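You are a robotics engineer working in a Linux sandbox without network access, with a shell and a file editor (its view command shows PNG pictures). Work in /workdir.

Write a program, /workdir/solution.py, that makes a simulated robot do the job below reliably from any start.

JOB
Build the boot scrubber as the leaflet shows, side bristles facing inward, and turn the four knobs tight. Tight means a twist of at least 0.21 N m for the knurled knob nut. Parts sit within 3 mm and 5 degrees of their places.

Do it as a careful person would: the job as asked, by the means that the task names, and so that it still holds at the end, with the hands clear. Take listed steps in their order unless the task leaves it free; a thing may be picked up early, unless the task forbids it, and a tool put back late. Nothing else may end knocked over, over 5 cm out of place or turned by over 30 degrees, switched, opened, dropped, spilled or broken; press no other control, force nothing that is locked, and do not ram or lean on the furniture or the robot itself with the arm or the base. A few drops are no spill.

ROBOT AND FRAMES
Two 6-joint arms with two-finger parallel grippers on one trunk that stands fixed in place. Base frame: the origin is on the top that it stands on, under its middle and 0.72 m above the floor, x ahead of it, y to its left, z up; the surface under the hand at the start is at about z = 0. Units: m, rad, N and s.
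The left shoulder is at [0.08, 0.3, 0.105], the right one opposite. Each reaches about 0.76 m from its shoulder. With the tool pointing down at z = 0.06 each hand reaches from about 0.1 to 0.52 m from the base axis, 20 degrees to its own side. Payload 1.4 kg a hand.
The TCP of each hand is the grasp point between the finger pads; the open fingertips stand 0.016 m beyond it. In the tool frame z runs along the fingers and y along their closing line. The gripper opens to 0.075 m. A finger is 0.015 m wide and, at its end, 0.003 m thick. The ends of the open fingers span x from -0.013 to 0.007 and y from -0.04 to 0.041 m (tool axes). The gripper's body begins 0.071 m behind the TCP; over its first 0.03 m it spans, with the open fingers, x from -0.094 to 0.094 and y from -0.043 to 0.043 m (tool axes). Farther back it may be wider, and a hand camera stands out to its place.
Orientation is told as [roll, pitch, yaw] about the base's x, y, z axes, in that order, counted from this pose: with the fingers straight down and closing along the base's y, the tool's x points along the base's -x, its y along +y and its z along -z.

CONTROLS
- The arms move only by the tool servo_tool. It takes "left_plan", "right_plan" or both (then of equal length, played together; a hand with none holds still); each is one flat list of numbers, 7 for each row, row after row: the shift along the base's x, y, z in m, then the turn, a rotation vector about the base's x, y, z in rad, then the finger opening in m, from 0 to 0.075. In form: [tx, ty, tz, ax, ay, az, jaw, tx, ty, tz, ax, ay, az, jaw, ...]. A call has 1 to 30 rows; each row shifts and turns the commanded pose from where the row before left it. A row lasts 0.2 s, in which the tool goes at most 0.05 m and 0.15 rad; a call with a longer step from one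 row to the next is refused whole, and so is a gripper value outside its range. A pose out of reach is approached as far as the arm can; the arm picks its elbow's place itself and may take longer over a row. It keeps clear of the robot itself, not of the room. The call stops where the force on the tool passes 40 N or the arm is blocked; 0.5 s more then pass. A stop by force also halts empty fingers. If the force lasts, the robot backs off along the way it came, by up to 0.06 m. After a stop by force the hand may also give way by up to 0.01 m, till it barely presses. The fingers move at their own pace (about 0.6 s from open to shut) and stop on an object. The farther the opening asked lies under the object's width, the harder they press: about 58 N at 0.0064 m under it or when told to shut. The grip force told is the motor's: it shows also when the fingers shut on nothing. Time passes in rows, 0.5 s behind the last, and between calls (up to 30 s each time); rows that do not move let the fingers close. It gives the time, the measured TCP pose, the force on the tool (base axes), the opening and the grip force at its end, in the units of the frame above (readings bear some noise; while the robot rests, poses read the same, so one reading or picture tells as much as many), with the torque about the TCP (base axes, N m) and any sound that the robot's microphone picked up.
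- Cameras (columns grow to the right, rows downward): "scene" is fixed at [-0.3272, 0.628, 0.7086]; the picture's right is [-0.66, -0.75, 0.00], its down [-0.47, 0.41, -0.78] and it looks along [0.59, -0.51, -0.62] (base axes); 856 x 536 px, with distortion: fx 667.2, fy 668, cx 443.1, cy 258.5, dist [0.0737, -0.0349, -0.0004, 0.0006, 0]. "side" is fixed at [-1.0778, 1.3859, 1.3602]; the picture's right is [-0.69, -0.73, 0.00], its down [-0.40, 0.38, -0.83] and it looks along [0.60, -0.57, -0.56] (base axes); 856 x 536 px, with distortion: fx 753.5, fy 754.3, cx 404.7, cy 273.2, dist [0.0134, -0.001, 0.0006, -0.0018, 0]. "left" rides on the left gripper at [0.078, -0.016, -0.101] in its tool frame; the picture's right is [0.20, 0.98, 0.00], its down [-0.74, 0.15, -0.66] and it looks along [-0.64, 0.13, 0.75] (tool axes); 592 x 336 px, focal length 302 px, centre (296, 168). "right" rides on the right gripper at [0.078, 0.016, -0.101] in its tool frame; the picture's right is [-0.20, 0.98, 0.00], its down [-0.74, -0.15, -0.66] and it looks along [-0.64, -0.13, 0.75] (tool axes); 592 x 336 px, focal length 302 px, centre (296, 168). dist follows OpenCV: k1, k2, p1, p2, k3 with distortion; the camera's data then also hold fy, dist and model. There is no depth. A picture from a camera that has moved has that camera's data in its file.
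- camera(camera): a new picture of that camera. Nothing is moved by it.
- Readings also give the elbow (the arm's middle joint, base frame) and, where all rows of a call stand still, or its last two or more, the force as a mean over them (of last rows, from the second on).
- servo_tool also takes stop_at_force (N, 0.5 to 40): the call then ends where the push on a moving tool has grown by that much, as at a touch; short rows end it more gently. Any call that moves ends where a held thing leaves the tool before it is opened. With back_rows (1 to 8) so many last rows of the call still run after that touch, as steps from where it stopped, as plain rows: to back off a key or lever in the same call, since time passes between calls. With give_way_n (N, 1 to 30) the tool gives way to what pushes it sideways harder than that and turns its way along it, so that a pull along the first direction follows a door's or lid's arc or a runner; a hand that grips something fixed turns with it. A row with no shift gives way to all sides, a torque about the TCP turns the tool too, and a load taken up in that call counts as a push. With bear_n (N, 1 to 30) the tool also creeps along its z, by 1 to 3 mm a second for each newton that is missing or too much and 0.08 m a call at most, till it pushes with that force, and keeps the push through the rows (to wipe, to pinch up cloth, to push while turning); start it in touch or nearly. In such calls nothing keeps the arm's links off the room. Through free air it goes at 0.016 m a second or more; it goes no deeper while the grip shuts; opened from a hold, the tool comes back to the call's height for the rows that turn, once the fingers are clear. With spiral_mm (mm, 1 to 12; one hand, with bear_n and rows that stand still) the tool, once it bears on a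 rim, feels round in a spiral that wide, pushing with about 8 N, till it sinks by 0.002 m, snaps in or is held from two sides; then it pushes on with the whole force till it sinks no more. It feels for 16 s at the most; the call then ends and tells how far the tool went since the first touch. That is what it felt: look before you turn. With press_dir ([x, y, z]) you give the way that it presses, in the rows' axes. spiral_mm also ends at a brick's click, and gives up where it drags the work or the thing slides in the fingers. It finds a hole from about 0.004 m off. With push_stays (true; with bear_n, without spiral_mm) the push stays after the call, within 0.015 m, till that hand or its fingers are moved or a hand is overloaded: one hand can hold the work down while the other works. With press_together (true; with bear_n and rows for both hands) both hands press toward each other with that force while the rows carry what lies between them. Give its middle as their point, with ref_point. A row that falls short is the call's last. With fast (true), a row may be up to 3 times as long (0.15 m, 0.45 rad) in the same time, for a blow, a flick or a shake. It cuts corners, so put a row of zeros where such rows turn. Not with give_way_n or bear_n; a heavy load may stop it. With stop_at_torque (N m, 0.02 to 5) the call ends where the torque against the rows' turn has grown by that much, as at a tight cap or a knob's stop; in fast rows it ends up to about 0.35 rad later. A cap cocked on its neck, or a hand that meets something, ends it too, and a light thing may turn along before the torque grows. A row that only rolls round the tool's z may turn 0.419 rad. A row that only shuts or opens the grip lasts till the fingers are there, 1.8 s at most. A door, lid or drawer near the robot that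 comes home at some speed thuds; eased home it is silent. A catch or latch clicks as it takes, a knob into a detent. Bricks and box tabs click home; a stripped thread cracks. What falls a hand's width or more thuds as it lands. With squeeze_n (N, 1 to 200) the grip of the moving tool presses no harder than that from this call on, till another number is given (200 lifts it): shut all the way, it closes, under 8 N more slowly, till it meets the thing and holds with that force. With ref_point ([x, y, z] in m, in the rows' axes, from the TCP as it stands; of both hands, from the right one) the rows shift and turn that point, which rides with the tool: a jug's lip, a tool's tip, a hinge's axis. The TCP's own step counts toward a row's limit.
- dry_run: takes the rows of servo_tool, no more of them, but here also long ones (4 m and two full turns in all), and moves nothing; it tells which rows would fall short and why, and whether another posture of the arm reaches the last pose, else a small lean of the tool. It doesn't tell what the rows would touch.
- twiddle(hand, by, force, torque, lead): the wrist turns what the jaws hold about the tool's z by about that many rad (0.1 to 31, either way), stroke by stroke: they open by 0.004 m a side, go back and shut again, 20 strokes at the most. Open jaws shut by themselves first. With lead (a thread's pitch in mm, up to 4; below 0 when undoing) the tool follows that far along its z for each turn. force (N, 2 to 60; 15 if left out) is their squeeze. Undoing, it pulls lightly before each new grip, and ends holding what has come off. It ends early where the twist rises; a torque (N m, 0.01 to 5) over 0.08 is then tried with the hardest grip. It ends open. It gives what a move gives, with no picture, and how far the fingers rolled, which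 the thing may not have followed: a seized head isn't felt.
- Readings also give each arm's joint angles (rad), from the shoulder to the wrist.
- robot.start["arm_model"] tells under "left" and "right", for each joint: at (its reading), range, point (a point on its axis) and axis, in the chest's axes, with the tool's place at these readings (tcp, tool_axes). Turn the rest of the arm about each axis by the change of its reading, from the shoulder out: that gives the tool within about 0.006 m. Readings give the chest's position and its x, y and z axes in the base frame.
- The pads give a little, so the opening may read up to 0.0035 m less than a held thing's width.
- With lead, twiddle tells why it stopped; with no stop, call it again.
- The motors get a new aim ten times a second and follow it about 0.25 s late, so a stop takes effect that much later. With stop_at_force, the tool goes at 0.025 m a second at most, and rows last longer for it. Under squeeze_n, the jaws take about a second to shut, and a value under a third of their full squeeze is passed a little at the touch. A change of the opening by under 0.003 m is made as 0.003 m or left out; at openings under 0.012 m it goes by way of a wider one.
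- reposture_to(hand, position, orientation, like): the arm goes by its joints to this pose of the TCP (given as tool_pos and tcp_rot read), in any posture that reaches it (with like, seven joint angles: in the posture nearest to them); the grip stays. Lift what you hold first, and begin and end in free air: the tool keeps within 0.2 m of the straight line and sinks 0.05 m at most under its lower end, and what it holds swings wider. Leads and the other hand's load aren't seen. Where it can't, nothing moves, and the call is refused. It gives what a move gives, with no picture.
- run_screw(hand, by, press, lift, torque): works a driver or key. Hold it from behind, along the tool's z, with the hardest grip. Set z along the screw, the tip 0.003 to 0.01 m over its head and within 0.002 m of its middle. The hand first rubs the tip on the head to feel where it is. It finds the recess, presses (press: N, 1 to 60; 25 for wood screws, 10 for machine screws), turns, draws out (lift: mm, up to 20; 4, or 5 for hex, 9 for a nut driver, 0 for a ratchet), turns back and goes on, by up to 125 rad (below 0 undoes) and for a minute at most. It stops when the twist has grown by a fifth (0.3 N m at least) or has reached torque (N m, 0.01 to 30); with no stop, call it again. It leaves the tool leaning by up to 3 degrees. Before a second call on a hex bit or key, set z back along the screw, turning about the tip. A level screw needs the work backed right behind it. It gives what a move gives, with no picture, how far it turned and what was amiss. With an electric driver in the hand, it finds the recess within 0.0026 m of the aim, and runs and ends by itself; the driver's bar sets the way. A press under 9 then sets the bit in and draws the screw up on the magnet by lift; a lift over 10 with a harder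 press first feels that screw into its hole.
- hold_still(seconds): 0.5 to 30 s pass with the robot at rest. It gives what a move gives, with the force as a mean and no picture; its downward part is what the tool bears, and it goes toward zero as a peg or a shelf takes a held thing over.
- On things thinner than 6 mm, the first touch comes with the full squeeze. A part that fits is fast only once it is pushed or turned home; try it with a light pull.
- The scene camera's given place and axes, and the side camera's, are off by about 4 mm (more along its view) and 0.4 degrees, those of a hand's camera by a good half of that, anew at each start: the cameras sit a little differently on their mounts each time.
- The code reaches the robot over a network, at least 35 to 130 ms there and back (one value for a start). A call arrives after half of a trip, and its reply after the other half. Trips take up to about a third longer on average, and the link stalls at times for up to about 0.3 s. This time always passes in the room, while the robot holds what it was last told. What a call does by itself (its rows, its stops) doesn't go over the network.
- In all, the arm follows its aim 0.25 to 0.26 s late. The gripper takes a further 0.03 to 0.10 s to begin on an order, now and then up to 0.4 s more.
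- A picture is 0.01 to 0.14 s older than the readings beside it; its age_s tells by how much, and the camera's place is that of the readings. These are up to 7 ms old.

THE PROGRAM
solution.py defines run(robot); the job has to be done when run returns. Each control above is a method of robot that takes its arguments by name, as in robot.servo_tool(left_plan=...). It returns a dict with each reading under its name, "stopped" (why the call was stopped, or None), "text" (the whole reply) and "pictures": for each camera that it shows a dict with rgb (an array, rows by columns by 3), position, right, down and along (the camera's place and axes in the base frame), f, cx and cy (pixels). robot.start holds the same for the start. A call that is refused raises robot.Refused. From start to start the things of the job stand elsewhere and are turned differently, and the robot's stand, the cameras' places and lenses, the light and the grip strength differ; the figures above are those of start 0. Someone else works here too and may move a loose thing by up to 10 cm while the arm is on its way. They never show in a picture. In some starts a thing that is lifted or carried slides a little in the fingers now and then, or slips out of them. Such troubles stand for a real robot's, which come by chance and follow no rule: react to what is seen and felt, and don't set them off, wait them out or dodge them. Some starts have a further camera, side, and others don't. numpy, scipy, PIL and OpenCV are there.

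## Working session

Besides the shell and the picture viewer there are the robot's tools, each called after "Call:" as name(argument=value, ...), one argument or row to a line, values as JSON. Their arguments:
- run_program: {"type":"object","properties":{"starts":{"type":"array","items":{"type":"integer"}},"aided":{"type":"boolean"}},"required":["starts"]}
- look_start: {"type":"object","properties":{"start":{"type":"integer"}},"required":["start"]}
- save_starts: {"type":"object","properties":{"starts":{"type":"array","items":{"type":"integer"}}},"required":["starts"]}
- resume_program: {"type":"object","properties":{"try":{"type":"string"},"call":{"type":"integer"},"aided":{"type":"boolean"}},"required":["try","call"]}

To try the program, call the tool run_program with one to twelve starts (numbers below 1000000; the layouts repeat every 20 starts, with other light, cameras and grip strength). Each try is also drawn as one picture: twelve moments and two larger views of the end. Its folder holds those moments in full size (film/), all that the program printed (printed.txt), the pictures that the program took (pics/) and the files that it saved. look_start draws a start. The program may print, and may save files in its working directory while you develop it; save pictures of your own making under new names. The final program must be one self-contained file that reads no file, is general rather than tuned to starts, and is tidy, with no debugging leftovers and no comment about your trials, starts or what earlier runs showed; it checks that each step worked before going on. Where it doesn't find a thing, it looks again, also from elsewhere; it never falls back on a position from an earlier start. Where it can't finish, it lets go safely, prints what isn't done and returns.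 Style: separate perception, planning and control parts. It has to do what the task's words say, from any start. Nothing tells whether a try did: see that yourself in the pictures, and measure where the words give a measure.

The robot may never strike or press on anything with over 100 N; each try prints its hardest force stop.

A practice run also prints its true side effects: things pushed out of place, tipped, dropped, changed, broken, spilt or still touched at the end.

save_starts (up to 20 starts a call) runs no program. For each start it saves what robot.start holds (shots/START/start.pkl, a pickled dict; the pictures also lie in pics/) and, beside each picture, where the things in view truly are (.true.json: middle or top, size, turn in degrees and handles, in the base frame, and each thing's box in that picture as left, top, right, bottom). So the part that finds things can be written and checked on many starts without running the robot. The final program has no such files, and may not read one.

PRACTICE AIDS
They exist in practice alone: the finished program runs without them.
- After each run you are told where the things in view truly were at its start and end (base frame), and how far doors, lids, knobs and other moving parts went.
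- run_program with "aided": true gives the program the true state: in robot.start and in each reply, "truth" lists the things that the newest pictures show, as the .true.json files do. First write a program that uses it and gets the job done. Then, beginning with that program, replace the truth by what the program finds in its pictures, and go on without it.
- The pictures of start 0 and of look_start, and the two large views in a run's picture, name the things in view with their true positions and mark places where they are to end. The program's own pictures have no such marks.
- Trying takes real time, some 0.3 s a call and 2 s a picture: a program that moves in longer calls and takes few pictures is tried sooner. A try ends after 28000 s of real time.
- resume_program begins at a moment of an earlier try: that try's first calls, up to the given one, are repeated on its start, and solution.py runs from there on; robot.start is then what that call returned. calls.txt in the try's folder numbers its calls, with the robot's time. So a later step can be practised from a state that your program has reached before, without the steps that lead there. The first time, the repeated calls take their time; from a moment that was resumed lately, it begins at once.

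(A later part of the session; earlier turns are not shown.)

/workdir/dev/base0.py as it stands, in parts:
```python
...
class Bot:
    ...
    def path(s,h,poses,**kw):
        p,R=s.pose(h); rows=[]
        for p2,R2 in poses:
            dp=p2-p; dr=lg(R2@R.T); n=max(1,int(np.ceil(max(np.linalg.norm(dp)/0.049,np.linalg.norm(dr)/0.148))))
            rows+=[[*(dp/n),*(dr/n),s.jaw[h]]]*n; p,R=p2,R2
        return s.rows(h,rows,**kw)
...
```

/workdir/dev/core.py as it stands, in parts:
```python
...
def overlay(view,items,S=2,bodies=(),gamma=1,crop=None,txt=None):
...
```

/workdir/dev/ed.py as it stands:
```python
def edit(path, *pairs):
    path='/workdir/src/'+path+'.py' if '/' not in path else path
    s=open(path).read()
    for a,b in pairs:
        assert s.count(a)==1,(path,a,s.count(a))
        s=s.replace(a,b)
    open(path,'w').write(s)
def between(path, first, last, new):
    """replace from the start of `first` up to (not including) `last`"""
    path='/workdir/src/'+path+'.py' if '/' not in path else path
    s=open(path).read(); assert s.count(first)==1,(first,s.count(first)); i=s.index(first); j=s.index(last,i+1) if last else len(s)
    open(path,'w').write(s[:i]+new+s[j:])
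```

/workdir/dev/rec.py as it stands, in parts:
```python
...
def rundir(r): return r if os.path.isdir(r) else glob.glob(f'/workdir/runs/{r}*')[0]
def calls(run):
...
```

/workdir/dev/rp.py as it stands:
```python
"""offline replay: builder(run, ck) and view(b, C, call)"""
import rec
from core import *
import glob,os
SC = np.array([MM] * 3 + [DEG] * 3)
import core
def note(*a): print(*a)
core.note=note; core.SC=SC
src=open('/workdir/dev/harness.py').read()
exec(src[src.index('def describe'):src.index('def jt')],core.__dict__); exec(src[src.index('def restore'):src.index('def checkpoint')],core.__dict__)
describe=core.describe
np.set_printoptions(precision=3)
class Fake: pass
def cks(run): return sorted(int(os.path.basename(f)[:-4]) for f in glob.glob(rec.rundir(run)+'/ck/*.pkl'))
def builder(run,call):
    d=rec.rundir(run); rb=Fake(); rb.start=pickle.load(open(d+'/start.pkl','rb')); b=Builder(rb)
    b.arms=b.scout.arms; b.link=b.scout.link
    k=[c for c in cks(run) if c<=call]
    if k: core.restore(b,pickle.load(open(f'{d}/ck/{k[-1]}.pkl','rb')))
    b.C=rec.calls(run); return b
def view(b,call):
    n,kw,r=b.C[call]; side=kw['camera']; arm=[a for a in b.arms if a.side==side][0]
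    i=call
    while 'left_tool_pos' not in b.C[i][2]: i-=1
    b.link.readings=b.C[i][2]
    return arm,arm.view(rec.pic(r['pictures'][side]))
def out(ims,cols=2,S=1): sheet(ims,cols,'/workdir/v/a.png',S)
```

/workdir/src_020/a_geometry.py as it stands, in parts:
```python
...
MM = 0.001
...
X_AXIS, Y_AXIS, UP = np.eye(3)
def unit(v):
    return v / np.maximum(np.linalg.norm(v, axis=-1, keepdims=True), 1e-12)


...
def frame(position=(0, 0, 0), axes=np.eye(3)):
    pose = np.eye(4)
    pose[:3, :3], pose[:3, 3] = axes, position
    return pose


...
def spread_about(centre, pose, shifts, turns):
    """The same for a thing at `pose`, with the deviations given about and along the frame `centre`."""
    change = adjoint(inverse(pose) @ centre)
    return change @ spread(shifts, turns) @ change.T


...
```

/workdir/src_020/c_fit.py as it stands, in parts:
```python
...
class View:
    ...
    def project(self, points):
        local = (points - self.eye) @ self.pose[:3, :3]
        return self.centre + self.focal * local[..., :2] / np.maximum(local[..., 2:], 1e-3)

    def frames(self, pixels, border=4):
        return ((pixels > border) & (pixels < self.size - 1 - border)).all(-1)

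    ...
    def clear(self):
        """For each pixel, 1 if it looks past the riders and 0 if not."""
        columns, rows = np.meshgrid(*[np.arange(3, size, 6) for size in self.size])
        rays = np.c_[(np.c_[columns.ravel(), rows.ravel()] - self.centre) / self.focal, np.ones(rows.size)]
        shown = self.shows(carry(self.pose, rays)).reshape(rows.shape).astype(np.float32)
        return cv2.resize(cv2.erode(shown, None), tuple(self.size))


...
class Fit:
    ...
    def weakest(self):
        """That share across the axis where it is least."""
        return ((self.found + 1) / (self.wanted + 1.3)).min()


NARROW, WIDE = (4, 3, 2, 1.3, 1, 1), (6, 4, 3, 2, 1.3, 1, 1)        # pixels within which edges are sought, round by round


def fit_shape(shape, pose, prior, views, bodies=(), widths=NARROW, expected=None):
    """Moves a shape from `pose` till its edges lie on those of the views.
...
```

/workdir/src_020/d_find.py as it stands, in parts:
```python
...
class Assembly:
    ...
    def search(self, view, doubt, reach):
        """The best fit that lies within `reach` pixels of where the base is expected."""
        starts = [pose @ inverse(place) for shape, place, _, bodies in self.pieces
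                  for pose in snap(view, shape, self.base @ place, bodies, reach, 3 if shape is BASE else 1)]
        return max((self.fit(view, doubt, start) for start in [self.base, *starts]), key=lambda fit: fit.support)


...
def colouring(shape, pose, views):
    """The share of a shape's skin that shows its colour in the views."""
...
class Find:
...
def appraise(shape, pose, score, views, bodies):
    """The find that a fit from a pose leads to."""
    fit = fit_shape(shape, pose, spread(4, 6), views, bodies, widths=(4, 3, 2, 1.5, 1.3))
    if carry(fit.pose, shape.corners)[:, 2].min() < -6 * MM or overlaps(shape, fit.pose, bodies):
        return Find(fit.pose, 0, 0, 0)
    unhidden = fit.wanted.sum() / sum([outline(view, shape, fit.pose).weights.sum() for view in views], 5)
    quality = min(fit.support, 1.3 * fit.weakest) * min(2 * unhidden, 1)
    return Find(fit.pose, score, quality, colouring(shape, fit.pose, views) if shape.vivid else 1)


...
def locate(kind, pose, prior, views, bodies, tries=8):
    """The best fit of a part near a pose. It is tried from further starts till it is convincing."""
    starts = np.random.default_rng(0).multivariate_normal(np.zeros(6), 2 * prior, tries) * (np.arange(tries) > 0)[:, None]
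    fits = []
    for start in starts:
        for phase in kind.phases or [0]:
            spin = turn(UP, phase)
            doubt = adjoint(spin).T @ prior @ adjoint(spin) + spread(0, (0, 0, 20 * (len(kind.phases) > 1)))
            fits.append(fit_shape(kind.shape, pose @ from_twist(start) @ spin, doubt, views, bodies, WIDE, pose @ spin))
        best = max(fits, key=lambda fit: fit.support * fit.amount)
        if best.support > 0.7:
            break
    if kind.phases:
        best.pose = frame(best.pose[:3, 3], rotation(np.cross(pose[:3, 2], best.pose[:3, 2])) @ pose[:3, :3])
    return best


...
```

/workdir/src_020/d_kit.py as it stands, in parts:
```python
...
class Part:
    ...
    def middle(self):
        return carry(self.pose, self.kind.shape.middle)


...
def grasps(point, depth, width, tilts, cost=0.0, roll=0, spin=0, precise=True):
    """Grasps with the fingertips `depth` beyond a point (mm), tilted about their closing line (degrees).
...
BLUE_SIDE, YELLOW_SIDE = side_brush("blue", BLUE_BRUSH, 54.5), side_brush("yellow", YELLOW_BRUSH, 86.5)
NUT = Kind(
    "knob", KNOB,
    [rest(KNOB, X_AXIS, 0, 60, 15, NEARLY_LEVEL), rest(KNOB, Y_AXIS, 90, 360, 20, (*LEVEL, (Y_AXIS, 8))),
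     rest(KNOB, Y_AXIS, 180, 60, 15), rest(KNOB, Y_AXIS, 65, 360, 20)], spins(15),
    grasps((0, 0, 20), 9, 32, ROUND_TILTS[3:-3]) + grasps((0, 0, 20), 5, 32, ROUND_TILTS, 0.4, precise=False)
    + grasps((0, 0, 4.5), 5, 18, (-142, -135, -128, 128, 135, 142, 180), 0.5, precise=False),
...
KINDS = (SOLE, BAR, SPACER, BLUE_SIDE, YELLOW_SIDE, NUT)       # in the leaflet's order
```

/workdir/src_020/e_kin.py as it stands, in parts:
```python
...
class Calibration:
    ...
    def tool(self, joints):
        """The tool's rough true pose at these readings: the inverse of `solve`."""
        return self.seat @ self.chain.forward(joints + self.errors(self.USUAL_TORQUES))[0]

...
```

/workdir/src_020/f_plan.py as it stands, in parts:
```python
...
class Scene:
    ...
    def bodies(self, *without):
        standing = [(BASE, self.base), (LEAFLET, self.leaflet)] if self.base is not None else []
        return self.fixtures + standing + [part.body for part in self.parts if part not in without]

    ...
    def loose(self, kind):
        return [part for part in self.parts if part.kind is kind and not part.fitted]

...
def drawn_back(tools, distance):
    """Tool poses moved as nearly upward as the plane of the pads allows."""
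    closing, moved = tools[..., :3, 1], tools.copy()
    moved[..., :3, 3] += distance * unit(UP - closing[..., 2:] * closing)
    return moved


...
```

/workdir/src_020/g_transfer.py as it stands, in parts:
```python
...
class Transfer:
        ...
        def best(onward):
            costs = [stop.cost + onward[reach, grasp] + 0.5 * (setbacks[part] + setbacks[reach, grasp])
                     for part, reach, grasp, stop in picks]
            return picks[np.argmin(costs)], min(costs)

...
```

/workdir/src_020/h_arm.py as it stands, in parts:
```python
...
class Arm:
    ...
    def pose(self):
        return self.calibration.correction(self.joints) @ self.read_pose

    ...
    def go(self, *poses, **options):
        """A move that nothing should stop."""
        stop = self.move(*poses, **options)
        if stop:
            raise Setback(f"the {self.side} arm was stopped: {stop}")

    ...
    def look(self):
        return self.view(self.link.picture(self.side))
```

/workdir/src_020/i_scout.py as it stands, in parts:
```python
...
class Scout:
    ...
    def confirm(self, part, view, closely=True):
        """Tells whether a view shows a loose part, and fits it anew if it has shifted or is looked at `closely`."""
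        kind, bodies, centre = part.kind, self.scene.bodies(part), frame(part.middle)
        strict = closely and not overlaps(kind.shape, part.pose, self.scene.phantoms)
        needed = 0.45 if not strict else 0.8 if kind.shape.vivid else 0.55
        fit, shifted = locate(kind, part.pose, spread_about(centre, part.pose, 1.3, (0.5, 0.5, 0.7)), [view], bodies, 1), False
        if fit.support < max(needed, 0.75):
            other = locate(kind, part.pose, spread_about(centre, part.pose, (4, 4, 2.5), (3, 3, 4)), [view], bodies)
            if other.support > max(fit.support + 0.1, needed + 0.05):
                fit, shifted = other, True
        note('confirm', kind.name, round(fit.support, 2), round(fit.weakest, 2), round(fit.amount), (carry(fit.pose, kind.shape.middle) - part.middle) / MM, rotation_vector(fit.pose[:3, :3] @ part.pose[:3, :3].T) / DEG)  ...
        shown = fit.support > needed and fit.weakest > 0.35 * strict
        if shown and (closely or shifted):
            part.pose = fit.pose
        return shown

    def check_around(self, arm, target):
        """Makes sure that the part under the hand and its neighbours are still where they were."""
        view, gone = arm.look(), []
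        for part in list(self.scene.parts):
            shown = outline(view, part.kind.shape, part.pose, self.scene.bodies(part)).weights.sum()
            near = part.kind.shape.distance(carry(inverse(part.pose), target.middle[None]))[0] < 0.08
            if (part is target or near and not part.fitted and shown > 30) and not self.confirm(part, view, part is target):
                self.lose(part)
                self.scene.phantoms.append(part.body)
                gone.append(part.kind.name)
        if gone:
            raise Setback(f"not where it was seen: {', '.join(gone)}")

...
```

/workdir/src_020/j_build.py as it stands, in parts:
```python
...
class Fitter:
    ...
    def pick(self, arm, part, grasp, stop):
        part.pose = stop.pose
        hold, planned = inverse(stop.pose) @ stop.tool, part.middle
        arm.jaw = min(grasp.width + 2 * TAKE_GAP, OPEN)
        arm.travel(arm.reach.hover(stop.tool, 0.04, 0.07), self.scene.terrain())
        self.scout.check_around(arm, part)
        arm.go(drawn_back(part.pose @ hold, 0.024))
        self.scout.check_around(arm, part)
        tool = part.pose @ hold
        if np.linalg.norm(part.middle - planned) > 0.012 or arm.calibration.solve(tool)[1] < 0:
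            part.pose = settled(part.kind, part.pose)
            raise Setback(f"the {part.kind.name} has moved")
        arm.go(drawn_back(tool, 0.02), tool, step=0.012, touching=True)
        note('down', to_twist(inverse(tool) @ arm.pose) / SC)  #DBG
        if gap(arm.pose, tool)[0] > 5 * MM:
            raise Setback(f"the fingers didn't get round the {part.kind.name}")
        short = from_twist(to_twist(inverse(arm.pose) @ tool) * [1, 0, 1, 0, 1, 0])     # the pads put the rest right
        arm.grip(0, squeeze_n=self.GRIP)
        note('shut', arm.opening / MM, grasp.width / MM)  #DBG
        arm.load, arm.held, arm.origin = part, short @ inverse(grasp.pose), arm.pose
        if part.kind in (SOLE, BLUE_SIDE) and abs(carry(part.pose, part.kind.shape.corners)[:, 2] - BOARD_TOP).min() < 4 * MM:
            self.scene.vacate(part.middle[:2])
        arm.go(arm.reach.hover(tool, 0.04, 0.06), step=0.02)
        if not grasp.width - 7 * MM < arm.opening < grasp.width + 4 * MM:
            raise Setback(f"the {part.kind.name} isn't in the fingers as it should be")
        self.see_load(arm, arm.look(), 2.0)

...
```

```bash
cd /workdir/dev; python - <<'EOF'
import rec
import numpy as np
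np.set_printoptions(precision=3,suppress=True,linewidth=200)
C=rec.calls('020_start63')
for i in (659,660):
    n,kw,r=C[i]; print(i,n,list(kw),len(kw.get('left_plan',[]))//7); print('\n'.join(l[:330] for l in r['text'].split('\n') if l.startswith('left') or 'reach' in l))
C=rec.calls('020_start66')
for i in (266,267,268):
    n,kw,r=C[i]; print(i,{k:np.array(r[k]) for k in ('left_tool_pos','left_tcp_rot','left_wrist_force','left_opening','left_finger_force')})
EOF
cd ..; p(){ awk -F']' -v lo=$2 -v hi=$3 '{n=substr($1,2)+0} n>=lo && n<=hi' runs/020_start$1/notes.txt | grep -E "$4" | cut -c1-${5:-170}; }; echo 62; p 62 100 150 "PICK|TO |VERIFY|seated|SETBACK|line"; p 62 820 1000 "PICK|TO |peck|pull|SETBACK"
```

```text
659 servo_tool ['right_plan'] 0
left_tool_pos: [0.2878, 0.4058, 0.2678]
left_tcp_rot: [0.003, -0.452, 0.447]
left_wrist_force: [0.5, -0.5, 0.3]
left_wrist_torque: [0.04, -0.01, -0.04]
left_opening: 0.0745
left_finger_force: 0.1
left_joint angles: [-0.429, -0.173, 0.0, 1.405, 1.457, 1.583, 0.016]
left_elbow: [0.0368, 0.2891, 0.365]
660 servo_tool ['left_plan'] 11
left_tool_pos: [0.2468, 0.166, 0.1733]
left_tcp_rot: [0.003, 0.0, 1.288]
left_wrist_force: [1.1, 0.1, -0.3]
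left_wrist_torque: [0.0, 0.03, -0.02]
left_opening: 0.0446
left_finger_force: 0.1
left_joint angles: [0.431, -0.18, 0.0, 1.796, 1.531, 1.571, 1.719]
left_elbow: [0.0351, 0.3112, 0.365]
left hand out of reach, approached as far as the arm can: row 11 (row 11: joint 4 at its end (1 is at the shoulder); short by 0.007 m and 0.035 rad)
left joints allow a turn about the tool's z of: [4.014, -0.175]
266 {'left_tool_pos': array([0.479, 0.329, 0.03 ]), 'left_tcp_rot': array([-0.004,  0.434,  1.834]), 'left_wrist_force': array([0.7, 0.3, 0.9]), 'left_opening': array(0.032), 'left_finger_force': array(0.)}
267 {'left_tool_pos': array([0.48 , 0.329, 0.034]), 'left_tcp_rot': array([-0.007,  0.443,  1.836]), 'left_wrist_force': array([-1.9, -1.2, -0.4]), 'left_opening': array(0.018), 'left_finger_force': array(47.7)}
268 {'left_tool_pos': array([0.48 , 0.329, 0.087]), 'left_tcp_rot': array([0.004, 0.443, 1.843]), 'left_wrist_force': array([ 0.2, -0.1, -0.1]), 'left_opening': array(0.018), 'left_finger_force': array(48.1)}
62
[ 102  239.3   67] TO True [322.4   6.1  10. ] 0.4
[ 107  245.9   67]   line [[-0.5, 1.3, -0.9], [-0.5, 0.8, -2.0]] [ 0.2  0.3 -0.1]
[ 110  247.7   67]   line [[0.5, 0.9, -1.5], [0.5, 1.3, -1.4]] [ 0.2 -0.   0.1]
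[ 113  249.5   67]   line [[0.8, 0.1, -0.6], [0.8, 0.6, -1.0]] [0.  0.1 0.2]
[ 118  257.1   68] VERIFY red sole brush 1 0.72 62 [2.  1.2 5.8] [ 2.4 11.1 10.3  1.9] [2.5 1.7 1.8 3.1]
[ 120  261.0   69] VERIFY red sole brush 2 0.74 124 [ 2.9 -0.1  5.2] [ 2.9 10.1  9.5  2.5] [0.9 0.9 0.9 1. ]
[ 122  263.9   70] VERIFY red sole brush 3 0.76 145 [ 3.  -0.2  5.2] [ 3.1 10.1  9.4  2.6] [0.9 0.8 0.8 1. ]
[ 122  263.9   70]    seated 0.55
[ 124  267.1   71] VERIFY red sole brush 4 0.71 192 [ 3.  -0.1  5.2] [ 3.  10.2  9.4  2.5] [0.8 0.7 0.6 1. ]
[ 124  267.1   71]    seated 0.42
[ 126  270.9   71] VERIFY red sole brush 5 0.75 271 [ 3.  -0.2  5.2] [ 3.  10.2  9.4  2.5] [0.7 0.6 0.6 0.7]
[ 126  270.9   72]    seated 0.58
[ 126  270.9   72] SETBACK the red sole brush isn't down on its seat
[ 129  277.5   73] PICK right red sole brush [324.6   6.3  35.2] yaw 0 tilt 3 grasp 3 cost 1.1 0.3
[ 137  286.7   73] TO True [322.4   6.1  10. ] 0.3
[ 142  290.1   73]   line [[-0.9, -1.2, 0.7], [-0.9, -1.1, -0.0]] [-0.1  0.2  0. ]
[ 144  291.1   73]   line [[-0.2, -0.4, 0.4], [-0.2, -0.9, -1.3]] [-0.1  0.5 -0.1]
[ 149  299.1   74] VERIFY red sole brush 1 0.78 59 [0.3 0.2 2.2] [2.4 2.5 2.5 2.3] [3.8 2.  1.8 3.7]
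[ 827 1447.0  142] PICK right knob [ 420.5 -121.9   21.6] yaw 13 tilt 0 grasp 6 cost 4.2 0.4
[ 835 1464.4  143] TO False [120. -80.   0.] 3.8
[ 844 1482.4  143] PICK left knob [120.2 -80.4  13.1] yaw 120 tilt 0 grasp 6 cost 0.8 0.2
[ 852 1492.9  144] TO True [408.1 155.7 128.4] 0.6
[ 859 1501.7  144] peck knob [0. 0.] seen [0.3] at [0.4 1.1] tool z 151.2
[ 866 1506.8  144] peck knob [0.4 0.2] seen [0.3] at [1.3 0.2] tool z 151.0
[ 875 1512.9  145] peck knob [-0.7 -0.3] seen [0.2] at [-0.4 -0.7] tool z 151.3
[ 884 1519.0  145] peck knob [1.5 0.6] seen [0.1] at [1.2 0.7] tool z 151.3
[ 895 1526.7  146] peck knob [ 0.7 -0.8] seen [0.5] at [-0.1 -1. ] tool z 151.3
[ 904 1532.8  146] peck knob [-0.1  1.1] seen [-0.] at [-0.5  1. ] tool z 151.1
[ 910 1537.2  147] peck knob [0.2 0.1] seen [0.] at [0.8 0.7] tool z 151.3
[ 920 1544.1  147] peck knob [-2.  -0.9] seen [0.1] at [-1.6 -2.1] tool z 151.2
[ 926 1548.4  148] peck knob [2.4 1. ] seen [0.] at [2.4 0.3] tool z 151.1
[ 937 1556.1  148] peck knob [-3.1 -1.3] seen [0.2] at [-2.3 -1.9] tool z 151.0
[ 948 1563.8  149] peck knob [3.5 1.5] seen [0.9] at [3.4 2.1] tool z 150.3
[ 950 1566.1  149] SETBACK the knob doesn't go on
[ 961 1585.3  153] PICK left knob [279.  367.5  21.9] yaw -45 tilt 0 grasp 5 cost 1.5 0.0
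[ 969 1594.4  154] TO True [408.1 155.7 128.4] 1.0
[ 983 1605.8  155] peck knob [0. 0.] seen [0.9] at [-0.3  0. ] tool z 152.4
[ 990 1611.0  155] peck knob [0.8 0.4] seen [4.3] at [1.3 1. ] tool z 148.7
[ 992 1616.4  155] pull -2.7845670628527386 [-4.7  0.5 -5.8] 31.6
```

```bash
cd /workdir/dev; cat t41.py; cd ..; for r in runs/019_* runs/020_*; do grep -A40 -E "SETBACK not where" $r/notes.txt | grep -m1 -E "\] find " | sed "s|^|$r |" | cut -c1-140; grep -B6 -E "SETBACK not where" $r/notes.txt | grep PICK | sed "s|^|      was |" | cut -c1-110; done
```

```text
from rp import *
import time,sys
from collections import Counter
core.note=lambda *a:None
run=sys.argv[1]; n=int(sys.argv[2]); kind=KINDS[int(sys.argv[3])]
b=builder(run,n); sc=b.scene
part=min(sc.loose(kind),key=lambda p:p.middle[0]); P0=part.pose.copy()
if len(sys.argv)>4: P0=frame(np.r_[float(sys.argv[4]),float(sys.argv[5]),part.middle[2]]-part.middle)@P0
part.pose=P0; print(describe(part),[len(a.reach.lookouts) for a in b.arms])
for d in (0,0.05,0.095):
  for a in range(0,360,45) if d else [0]:
    part.pose=shift(d*np.cos(a*DEG),d*np.sin(a*DEG))@P0
    pts=carry(part.pose,kind.shape.skin)
    if any((s.distance(carry(inverse(T),pts))<0).any() for s,T in sc.bodies(part)): print(d,a,'collides'); continue
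    t=time.time(); tr=Transfer(kind,sc,sc.terrain(part)); ch=tr.choose([x.reach for x in b.arms],[part],Counter())
    if ch:
        arm=[x for x in b.arms if x.reach is ch[1]][0]; hov=arm.reach.hover(ch[3].tool,.04,.07); arm.jaw=min(ch[2].width+.012,OPEN)
        path=arm.reach.route(arm.reach.high,hov,arm.points(),sc.terrain())
    print(d,a,part.middle.round(3),'cost %.1f'%tr.cost,ch and (arm.side,round(ch[3].cost,1),path and len(path)),'%.0fs'%(time.time()-t),flush=True)
runs/019_start44 [ 202  404.4  100] find 0.32 red sole brush [311.6 -12.3  79.9] yaw 180 tilt 1
      was [ 151  307.0   75] PICK left red sole brush [331.8  57.1  33.2] yaw 0 tilt 4 grasp 2 cost 4.2 2.7
      was [ 202  404.4  100] PICK left red sole brush [311.6 -12.3  79.9] yaw 180 tilt 0 grasp 10 cost 1.2 0.2
      was [ 220  457.5  120] PICK left red sole brush [418.1  61.8  27.2] yaw 1 tilt 174 grasp 32 cost 16.3 2.
runs/019_start46 [ 197  413.7  145] find 0.29 red sole brush [307.7  -3.8  69.1] yaw 1 tilt 3
      was [ 147  297.0   69] PICK left red sole brush [321.1  60.8  32.7] yaw 0 tilt 10 grasp 3 cost 6.1 4.8
      was [ 197  413.7  146] PICK left red sole brush [307.7  -3.8  69.1] yaw 1 tilt 3 grasp 10 cost 1.1 0.2
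      was [ 249  567.6  213] PICK left red sole brush [315.4  75.4  68. ] yaw -0 tilt 90 grasp 21 cost 7.6 1.1
      was [ 299  703.0  249] PICK left red sole brush [337.3 -10.9  69.5] yaw 177 tilt 173 grasp 29 cost 14.7 
      was [1267 2377.8  442] PICK right knob [ -96.1 -174.2   64.3] yaw -0 tilt 0 grasp 4 cost 3.7 0.0
runs/019_start48 [ 329  549.8   99] find 0.22 blue side brush [ 242.4 -214.    25.5] yaw -0 tilt 1
      was [ 315  521.6   95] PICK right blue side brush [ 271.4 -207.7   24.6] yaw -0 tilt 0 grasp 18 cost 0.8
runs/019_start51 [ 205  381.9  108] find 0.23 red sole brush [319.3   9.   38.1] yaw 0 tilt 6
      was [ 152  288.1   67] PICK right red sole brush [323.    7.2  32. ] yaw 0 tilt 7 grasp 3 cost 2.6 1.7
runs/019_start55 [ 464  695.6  113] find 0.22 yellow side brush [ 225.5 -455.    21.6] yaw -167 tilt 8
      was [ 454  679.5  111] PICK right yellow side brush [ 226.2 -454.    21.9] yaw -167 tilt 7 grasp 36 cost
      was [ 829 1378.3  140] PICK right knob [ 443.5 -108.    22.9] yaw 41 tilt 0 grasp 2 cost 4.4 0.5
runs/019_start57 [ 282  471.0   83] find 0.36 sleeve [559.8 291.8  10.7] yaw -42 tilt 89
      was [ 272  448.7   80] PICK left sleeve [506.5 316.4  10.5] yaw 0 tilt 90 grasp 19 cost 7.6 1.2
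runs/020_start60 [ 352  615.1  120] find 0.25 blue side brush [ 274.4 -127.6   22.5] yaw 180 tilt 1
      was [ 332  583.1  113] PICK left blue side brush [ 269.9 -126.2   24.9] yaw 180 tilt 0 grasp 38 cost 0.6
runs/020_start62 [ 196  366.0   83] find 0.41 scraper bar [275.3 360.8  25.5] yaw 160 tilt 2
      was [ 179  336.0   78] PICK left scraper bar [279.  434.3  22.2] yaw 0 tilt 0 grasp 3 cost 1.2 0.0
      was [ 816 1424.9  134] PICK right knob [ 419.6 -120.1   22.3] yaw 13 tilt 0 grasp 7 cost 4.2 0.4
runs/020_start66 [ 301  498.9   90] find 0.46 sleeve [407.2 315.7  22.9] yaw 0 tilt 2
      was [ 287  481.5   87] PICK left sleeve [453.2 246.   23.4] yaw 0 tilt 0 grasp 7 cost 2.7 0.7
      was [ 415  662.3  106] PICK right yellow side brush [ 244.5 -429.1   22.3] yaw 175 tilt 10 grasp 36 cost
runs/020_start77 [ 415  671.0  119] find 0.22 blue side brush [ 280.7 -126.6   24.3] yaw 180 tilt 3
      was [ 392  633.9  111] PICK left blue side brush [ 280.  -121.7   16.2] yaw -180 tilt 6 grasp 39 cost 4.
runs/020_start78 [ 651 1110.5  126] find 0.2 knob [ 431.6 -200.4   22.2] yaw 21 tilt 0
      was [ 636 1078.0  120] PICK right knob [ 431.7 -200.5   20.8] yaw 21 tilt 0 grasp 8 cost 2.5 0.7
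```

```bash
cd /workdir; p(){ awk -F']' -v lo=$2 -v hi=$3 '{n=substr($1,2)+0} n>=lo && n<=hi' runs/020_start$1/notes.txt | grep -E "$4" | cut -c1-${5:-150}; }; P="PICK|confirm|SETBACK|find|set down"; echo 60; p 60 330 357 "$P"; echo 77; p 77 330 420 "$P"; echo 78; p 78 634 657 "$P"; echo 66; p 66 413 436 "$P"; echo 62;  p 62 814 831 "$P"
```

```text
60
[ 332  583.1  113] PICK left blue side brush [ 269.9 -126.2   24.9] yaw 180 tilt 0 grasp 38 cost 0.6 0.5
[ 334  587.9  113] confirm blue side brush 0.73 0.3 104 [ 2.9 -1.6  1.1] [ 0.1 -0.2  0.1]
[ 334  587.9  113] SETBACK not where it was seen: blue side brush
[ 352  615.1  120] find 0.25 blue side brush [ 274.4 -127.6   22.5] yaw 180 tilt 1
[ 353  620.4  121] PICK left blue side brush [ 274.4 -127.6   22.5] yaw 180 tilt 0 grasp 39 cost 0.7 0.5
[ 355  625.2  121] confirm blue side brush 0.91 0.78 93 [1.1 0.2 2.6] [ 0.2 -0.3 -0. ]
[ 357  626.5  121] confirm blue side brush 0.89 0.87 124 [ 0.5  0.3 -0.2] [-0.2 -0.1 -0.1]
77
[ 331  550.1  102] confirm yellow side brush 0.96 0.93 144 [ 0.3 -0.9 -0. ] [-0.2 -0.6  0.1]
[ 331  550.1  103] confirm blue side brush 0.82 0.36 74 [ 1.   1.2 -3.6] [-5.5 -2.4 -0.2]
[ 331  550.1  103] confirm blue side brush 0.92 0.89 92 [ 0.5 -0.1  0.8] [-0.  -0.2 -0.1]
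[ 333  551.5  103] confirm yellow side brush 0.92 0.9 158 [-0.4 -1.5  0. ] [-0.4 -0.8 -0.1]
[ 333  551.5  103] confirm blue side brush 0.89 0.45 82 [ 0.3  1.7 -0.7] [-0.6 -0.3 -0.4]
[ 333  551.5  103] confirm blue side brush 0.9 0.88 128 [-0.4 -0.6 -0.5] [-0.1 -0.5 -0.2]
[ 336  556.4  103] SETBACK the right arm was stopped: stopped in row 5 (right hand): the held thing left the tool; the commanded pose is now the measu
[ 351  581.3  107] find 0.41 blue side brush [ 276.7 -210.5   26.2] yaw -0 tilt 4
[ 351  581.3  108] PICK right blue side brush [ 276.7 -210.5   26.2] yaw -0 tilt 0 grasp 44 cost 1.6 1.3
[ 353  586.6  108] confirm yellow side brush 0.95 0.92 121 [ 1.  -0.9  0.1] [-0.1 -0.4 -0. ]
[ 353  586.6  108] confirm blue side brush 0.76 0.33 60 [ 0.3  0.2 -0.1] [-0.1 -0.1  0. ]
[ 353  586.6  108] confirm blue side brush 0.88 0.86 79 [ 0.2 -0.4 -0. ] [ 0.  -0.   0.2]
[ 355  588.0  108] confirm yellow side brush 0.88 0.86 111 [ 0.6 -1.4  0.3] [-0.2 -0.5 -0. ]
[ 355  588.0  108] confirm blue side brush 0.81 0.39 77 [-0.  2. -0.] [-0.4 -0.   0.1]
[ 355  588.0  108] confirm blue side brush 0.9 0.87 92 [ 0.4 -0.6 -0.4] [ 0.1 -0.3 -0.1]
[ 392  633.9  111] PICK left blue side brush [ 280.  -121.7   16.2] yaw -180 tilt 6 grasp 39 cost 4.9 4.7
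[ 394  640.0  112] confirm blue side brush 0.79 0.51 102 [ 2.6 -1.7  2.7] [ 0.3  0.6 -0. ]
[ 394  640.0  112] SETBACK not where it was seen: blue side brush
[ 415  671.0  119] find 0.22 blue side brush [ 280.7 -126.6   24.3] yaw 180 tilt 3
[ 416  676.8  119] PICK left blue side brush [ 280.7 -126.6   24.3] yaw 180 tilt 0 grasp 38 cost 0.9 0.8
[ 418  681.8  119] confirm blue side brush 0.91 0.87 130 [ 0.3 -1.   0.9] [-0.  -0.6 -0.1]
[ 420  682.7  119] confirm blue side brush 0.89 0.85 131 [-0.7 -0.1  0. ] [-0.  -0.1 -0.1]
78
[ 636 1078.0  120] PICK right knob [ 431.7 -200.5   20.8] yaw 21 tilt 0 grasp 8 cost 2.5 0.7
[ 639 1084.2  121] confirm knob 0.5 0.37 12 [-0.1  0.5  0.7] [ 0.1 -0.   0. ]
[ 639 1084.2  121] confirm knob 0.73 0.7 35 [-2.1  1.6  2.1] [ 0.  -0.1  0. ]
[ 639 1084.2  121] SETBACK not where it was seen: knob
[ 651 1110.5  126] find 0.2 knob [ 431.6 -200.4   22.2] yaw 21 tilt 0
[ 651 1110.5  126] PICK right knob [ 431.6 -200.4   22.2] yaw 21 tilt 0 grasp 7 cost 2.5 0.3
[ 653 1118.3  126] confirm knob 0.81 0.77 34 [-2.3  2.9  1.5] [-0.  -0.1  0. ]
[ 653 1118.3  126] confirm knob 0.8 0.7 23 [-0.5  0.7 -0.4] [ 0. -0.  0.]
[ 655 1119.8  127] confirm knob 0.85 0.82 45 [ 0.3  0.8 -0.2] [ 0.1 -0.   0. ]
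66
[ 415  662.3  106] PICK right yellow side brush [ 244.5 -429.1   22.3] yaw 175 tilt 10 grasp 36 cost 4.6 1.1
[ 417  664.5  107] confirm yellow side brush 0.78 0.77 162 [-0.9  0.4  0.1] [0.8 0.3 0. ]
[ 417  664.5  107] SETBACK not where it was seen: yellow side brush
[ 425  683.0  110] find 0.16 yellow side brush [ 244.9 -429.9   21.7] yaw 174 tilt 10
[ 425  683.0  111] PICK right yellow side brush [ 244.9 -429.9   21.7] yaw 174 tilt 10 grasp 35 cost 4.6 1.2
[ 427  689.4  111] confirm yellow side brush 0.86 0.86 166 [-0.4  0.7  0.3] [ 1.4 -0.2 -0. ]
[ 429  690.5  111] confirm yellow side brush 0.83 0.82 147 [0.2 0.3 0.1] [ 0.2 -0.1  0. ]
62
[ 816 1424.9  134] PICK right knob [ 419.6 -120.1   22.3] yaw 13 tilt 0 grasp 7 cost 4.2 0.4
[ 818 1429.2  134] confirm knob 0.53 0.52 15 [-1.2  1.9  1.8] [ 0.1 -0.   0. ]
[ 818 1429.2  134] SETBACK not where it was seen: knob
[ 827 1447.0  138] find 0.29 knob [ 420.5 -121.9   21.6] yaw 13 tilt 1
[ 827 1447.0  142] PICK right knob [ 420.5 -121.9   21.6] yaw 13 tilt 0 grasp 6 cost 4.2 0.4
[ 829 1458.6  142] confirm knob 0.98 0.96 38 [-0.4  1.7  0.9] [-0.1 -0.   0. ]
[ 831 1460.0  142] confirm knob 0.93 0.91 52 [-0.   0.3 -0.2] [-0.  -0.2  0. ]
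```

```bash
cd /workdir/dev; cat > t55.py <<'EOF'
from rp import *
core.note=lambda *a:None
ims=[]
for run,n,kind,xy in (('020_start78',639,NUT,(.4317,-.2005)),('020_start62',818,NUT,(.4196,-.120)),('020_start60',334,BLUE_SIDE,(.27,-.126)),('020_start66',417,YELLOW_SIDE,(.2445,-.429))):
    b=builder(run,n); part=min(b.scene.loose(kind),key=lambda p:np.linalg.norm(p.middle[:2]-xy)); arm,v=view(b,n)
    fit=locate(kind,part.pose,spread_about(frame(part.middle),part.pose,1.3,(.5,.5,.7)),[v],b.scene.bodies(part),1)
    print(run,fit.support,fit.weakest,fit.wanted.sum())
    ims.append(overlay(v,[(kind.shape,fit.pose)],1 if kind is not NUT else 1,b.scene.bodies(part),txt=run))
    if kind is NUT:
        p=v.project(part.middle).astype(int); im=overlay(v,[(kind.shape,fit.pose)],4,b.scene.bodies(part),gamma=0.7); im=np.pad(im,((400,400),(400,400),(0,0)))[4*p[1]+400-168:4*p[1]+400+168,4*p[0]+400-296:4*p[0]+400+296]; ims.append(im)
out(ims,2)
EOF
python t55.py
```

```text
020_start78 0.4950410754498364 0.3699004731685941 23.5276794479542
020_start62 0.4902189787264874 0.43675241935128 28.352486251558307
020_start60 0.7255584747796421 0.3012299417235735 142.65872589737495
020_start66 0.7842744983628452 0.7675789630247216 206.8649805477804
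```

View /workdir/v/a.png

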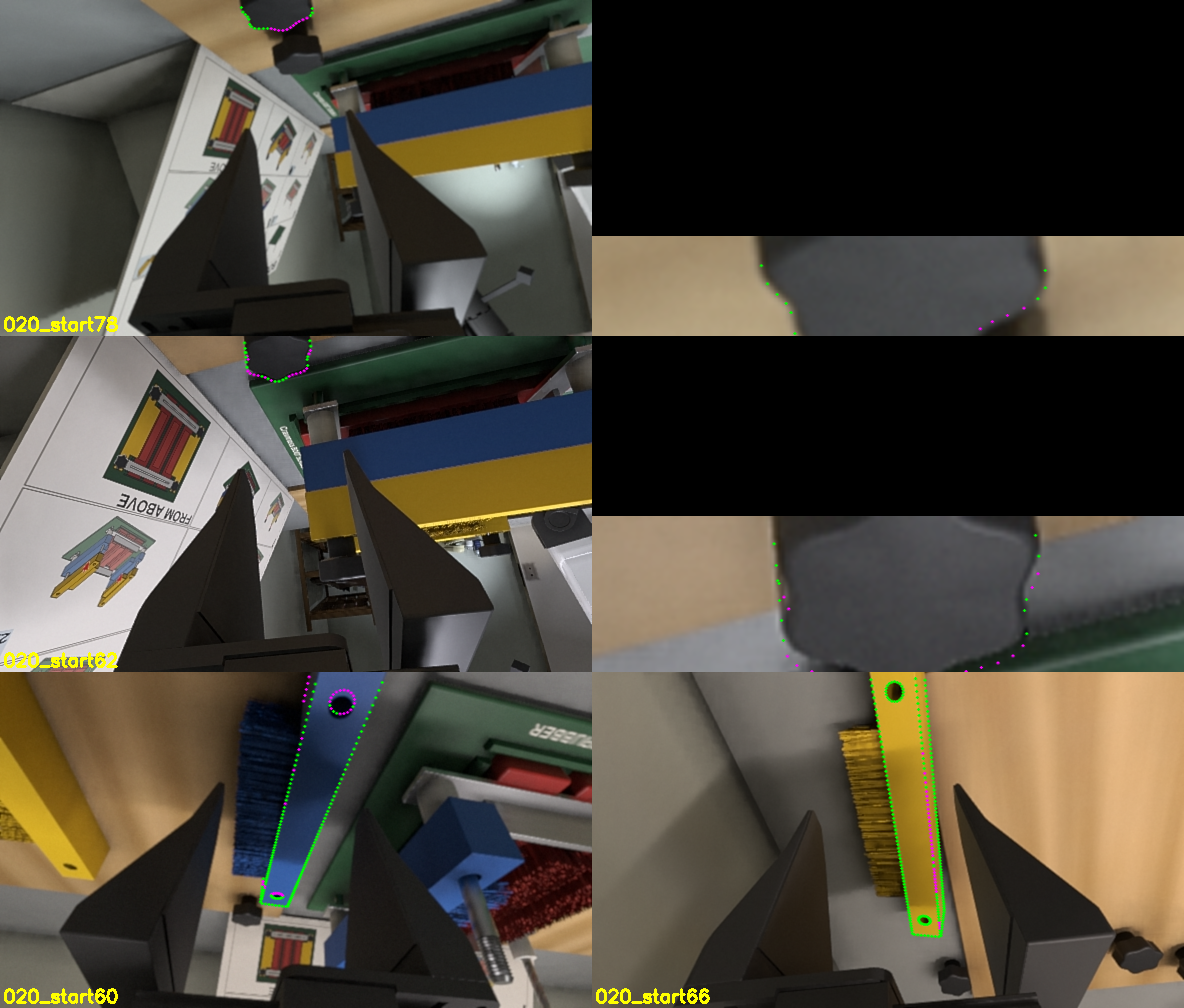

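```bash
cd /workdir/dev; cat > e6.py <<'EOF'
from ed import *
edit('c_fit',('''        return ((self.found + 1) / (self.wanted + 1.3)).min()
''','''        return ((self.found + 1) / (self.wanted + 1.3)).min()

    @property
    def quality(self):
        """The support, but less if the edges across one axis are amiss, as when a long part has slid lengthwise."""
        return min(self.support, 1.3 * self.weakest)
'''))
edit('d_find',('''    quality = min(fit.support, 1.3 * fit.weakest) * min(2 * unhidden, 1)
    return Find(fit.pose, score, quality, colouring(shape, fit.pose, views) if shape.vivid else 1)
''','''    return Find(fit.pose, score, fit.quality * min(2 * unhidden, 1), colouring(shape, fit.pose, views) if shape.vivid else 1)
'''),("        if best.support > 0.7:\n","        if best.quality > 0.7:\n"))
edit('i_scout',('''        if fit.support < max(needed, 0.75):
''','''        if fit.quality < max(needed, 0.75):
'''),("            if other.support > max(fit.support + 0.1, needed + 0.05):","            if other.quality > fit.quality + 0.1 and other.support > needed + 0.05:"),
('''    def check_around(self, arm, target):
        """Makes sure that the part under the hand and its neighbours are still where they were."""
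        view, gone = arm.look(), []
''','''    def check_around(self, arm, target, point):
        """Makes sure that the part that is to be taken at a point, and its neighbours, are still where they were."""
        view, gone = arm.look(), []
'''),
('''            if (part is target or near and not part.fitted and shown > 30) and not self.confirm(part, view, part is target):
''','''            closely = part is target and view.frames(view.project(point), 25)
            if (closely or near and not part.fitted and shown > 30) and not self.confirm(part, view, closely):
'''))
edit('j_build',('''        self.scout.check_around(arm, part)
        arm.go(drawn_back(part.pose @ hold, 0.024))
        self.scout.check_around(arm, part)
''','''        self.scout.check_around(arm, part, stop.tool[:3, 3])
        arm.go(drawn_back(part.pose @ hold, 0.024))
        self.scout.check_around(arm, part, (part.pose @ hold)[:3, 3])
'''))
EOF
python e6.py; cat > t56.py <<'EOF'
from rp import *
import re,sys
from multiprocessing import Pool
LOG=[]
core.note=lambda *a:LOG.append(a)
def work(run):
    L=open(rec.rundir(run)+'/notes.txt').read().split('\n'); o=[]; n_ok=0; border=[]
    for k,l in enumerate(L):
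        if '] PICK' not in l: continue
        n=int(l[1:5]); kind=[K for K in KINDS if K.name in l][0]
        mid=np.array(re.search(r'\[([^\[\]]*)\] yaw',l).group(1).split(),float)*MM; g=kind.grasps[int(re.search(r'grasp (\d+)',l).group(1))]
        b=builder(run,n)
        if not b.scene.loose(kind): continue
        part=min(b.scene.loose(kind),key=lambda p:np.linalg.norm(p.middle-mid))
        if np.linalg.norm(part.middle-mid)>0.0005: continue
        looks=[]; old='ok'
        for m in L[k+1:k+30]:
            if '] confirm' in m and int(m[1:5]) not in looks: looks.append(int(m[1:5]))
            if 'SETBACK' in m: old='BAD' if 'not where' in m else 'ok'; break
            if '] down' in m: break
        if not looks: continue
        arm,v=view(b,looks[0])
        trav=[m for m in L[k+1:k+8] if '] travel '+arm.side in m]
        # the grasp point: on the part, under the hovering tool
        d=unit(UP-arm.pose[2,1]*arm.pose[:3,1]); tcp=arm.pose[:3,3]
        h=part.middle[2]+(0.004 if kind.phases else 0.005); point=tcp-d*(tcp[2]-h)/d[2]
        new='ok'
        for c in looks:
            arm,v=view(b,c); arm.look=lambda v=v:v; LOG.clear()
            if not v.frames(v.project(point),25): border.append((c,kind.name[:4],c!=looks[0]))
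            try: b.scout.check_around(arm,part,point)
            except Setback as e: new='BAD'; break
        if old=='ok' and new=='ok': n_ok+=1
        else: o.append(f'{n} {kind.name[:4]} {old}->{new} '+str([(a[1][:4],float(a[2]),float(a[3])) for a in LOG if a[0]=='confirm']))
    return f'{run} ok {n_ok} border {border} '+' | '.join(o)
if __name__=='__main__':
    runs=sorted(os.path.basename(r) for r in glob.glob('/workdir/runs/0'+sys.argv[1]+'_*'))
    with Pool(2) as p:
        for o in p.imap(work,runs): print(o,flush=True)
EOF
time python t56.py 20; time python t56.py 19
```

```text
020_start60 ok 20 border [(188, 'slee', False), (259, 'slee', False), (281, 'slee', False), (443, 'knob', False), (531, 'knob', False), (640, 'knob', False), (774, 'knob', False)] 332 blue BAD->BAD [('blue', 0.73, 0.3)]
020_start62 ok 20 border [(223, 'scra', False), (255, 'slee', False), (338, 'slee', False), (499, 'knob', False), (593, 'knob', False), (701, 'knob', False), (818, 'knob', False), (846, 'knob', False)] 179 scra BAD->BAD [('scra', 0.01, 0.01), ('scra', 0.59, 0.38)] | 816 knob BAD->ok []
020_start63 ok 19 border [(176, 'scra', False), (217, 'slee', False), (442, 'knob', False), (528, 'knob', False), (639, 'knob', False), (725, 'knob', False), (742, 'knob', False)] 
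020_start65 ok 20 border [(191, 'slee', False), (438, 'knob', False), (521, 'knob', False), (634, 'knob', False), (744, 'knob', False)] 
020_start66 ok 18 border [(289, 'slee', False), (469, 'knob', False), (560, 'knob', False), (668, 'knob', False), (771, 'knob', False)] 287 slee BAD->BAD [('slee', 0.15, 0.13)] | 415 yell BAD->BAD [('yell', 0.78, 0.77)]
020_start70 ok 18 border [(208, 'slee', False), (289, 'slee', False), (430, 'knob', False), (516, 'knob', False), (627, 'knob', False)] 
020_start73 ok 21 border [(214, 'slee', False), (304, 'slee', False), (482, 'knob', False), (571, 'knob', False), (671, 'knob', False), (808, 'knob', False)] 
020_start75 ok 21 border [(202, 'scra', False), (380, 'slee', False), (530, 'knob', False), (617, 'knob', False), (726, 'knob', False), (839, 'knob', False)] 
020_start76 ok 19 border [(178, 'scra', False), (203, 'slee', False), (251, 'slee', False), (280, 'slee', False), (422, 'knob', False), (505, 'knob', False), (614, 'knob', False), (721, 'knob', False)] 
020_start77 ok 19 border [(299, 'slee', False), (486, 'yell', False), (530, 'knob', False), (614, 'knob', False), (749, 'knob', False), (839, 'knob', False), (856, 'knob', False)] 392 blue BAD->BAD [('blue', 0.79, 0.51)]
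020_start78 ok 19 border [(166, 'scra', False), (191, 'slee', False), (217, 'slee', False), (272, 'slee', False), (430, 'knob', False), (525, 'knob', False), (639, 'knob', False), (762, 'knob', False), (778, 'knob', False)] 636 knob BAD->ok [('knob', 0.8, 0.76)]
020_start79 ok 19 border [(208, 'slee', False), (280, 'slee', False), (547, 'knob', False), (658, 'knob', False), (740, 'knob', False), (757, 'knob', False)] 
019_start41 ok 21 border [(168, 'scra', False), (198, 'slee', False), (268, 'slee', False), (421, 'knob', False), (524, 'knob', False), (647, 'knob', False), (763, 'knob', False)] 
019_start44 ok 21 border [(377, 'slee', False), (447, 'slee', False), (596, 'knob', False), (684, 'knob', False), (788, 'knob', False), (911, 'knob', False)] 151 red  BAD->BAD [('red ', 0.79, 0.79)]
019_start46 ok 20 border [(522, 'slee', False), (809, 'knob', False), (893, 'knob', False), (1014, 'knob', False)] 147 red  BAD->BAD [('red ', 0.33, 0.31)]
019_start47 ok 22 border [(356, 'slee', False), (524, 'knob', False), (622, 'knob', False), (731, 'knob', False), (877, 'knob', False)] 
019_start48 ok 22 border [(291, 'slee', False), (441, 'knob', False), (532, 'knob', False), (647, 'knob', False), (783, 'knob', False), (878, 'knob', False), (897, 'knob', False)] 315 blue BAD->BAD [('blue', 0.95, 0.76), ('yell', 0.91, 0.87), ('blue', 0.7, 0.3)]
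019_start49 ok 20 border [(292, 'slee', False), (469, 'knob', False), (558, 'knob', False), (659, 'knob', False), (751, 'knob', False), (768, 'knob', False)] 
019_start51 ok 19 border [(576, 'knob', False), (663, 'knob', False), (775, 'knob', False), (869, 'knob', False), (886, 'knob', False)] 152 red  BAD->BAD [('red ', 0.79, 0.6)]
019_start52 ok 18 border [(194, 'slee', False), (275, 'slee', False), (411, 'knob', False), (502, 'knob', False), (608, 'knob', False)] 
019_start53 ok 19 border [(199, 'scra', False), (255, 'slee', False), (342, 'slee', False), (546, 'knob', False), (636, 'knob', False), (733, 'knob', False), (838, 'knob', False)] 
019_start54 ok 19 border [(201, 'scra', False), (232, 'slee', False), (308, 'slee', False), (486, 'knob', False), (571, 'knob', False), (693, 'knob', False), (815, 'knob', False)] 
019_start55 ok 18 border [(324, 'slee', False), (512, 'knob', False), (614, 'knob', False), (733, 'knob', False)] 454 yell BAD->BAD [('yell', 0.79, 0.78)] | 829 knob BAD->BAD [('knob', 0.14, 0.14)]
019_start57 ok 8 border [(173, 'scra', False), (196, 'slee', False), (251, 'slee', False)] 272 slee BAD->BAD [('slee', 0.19, 0.06)]
real	1m56.068s
user	3m32.738s
sys	0m12.344s

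real	2m3.597s
user	3m42.114s
sys	0m13.398s
```

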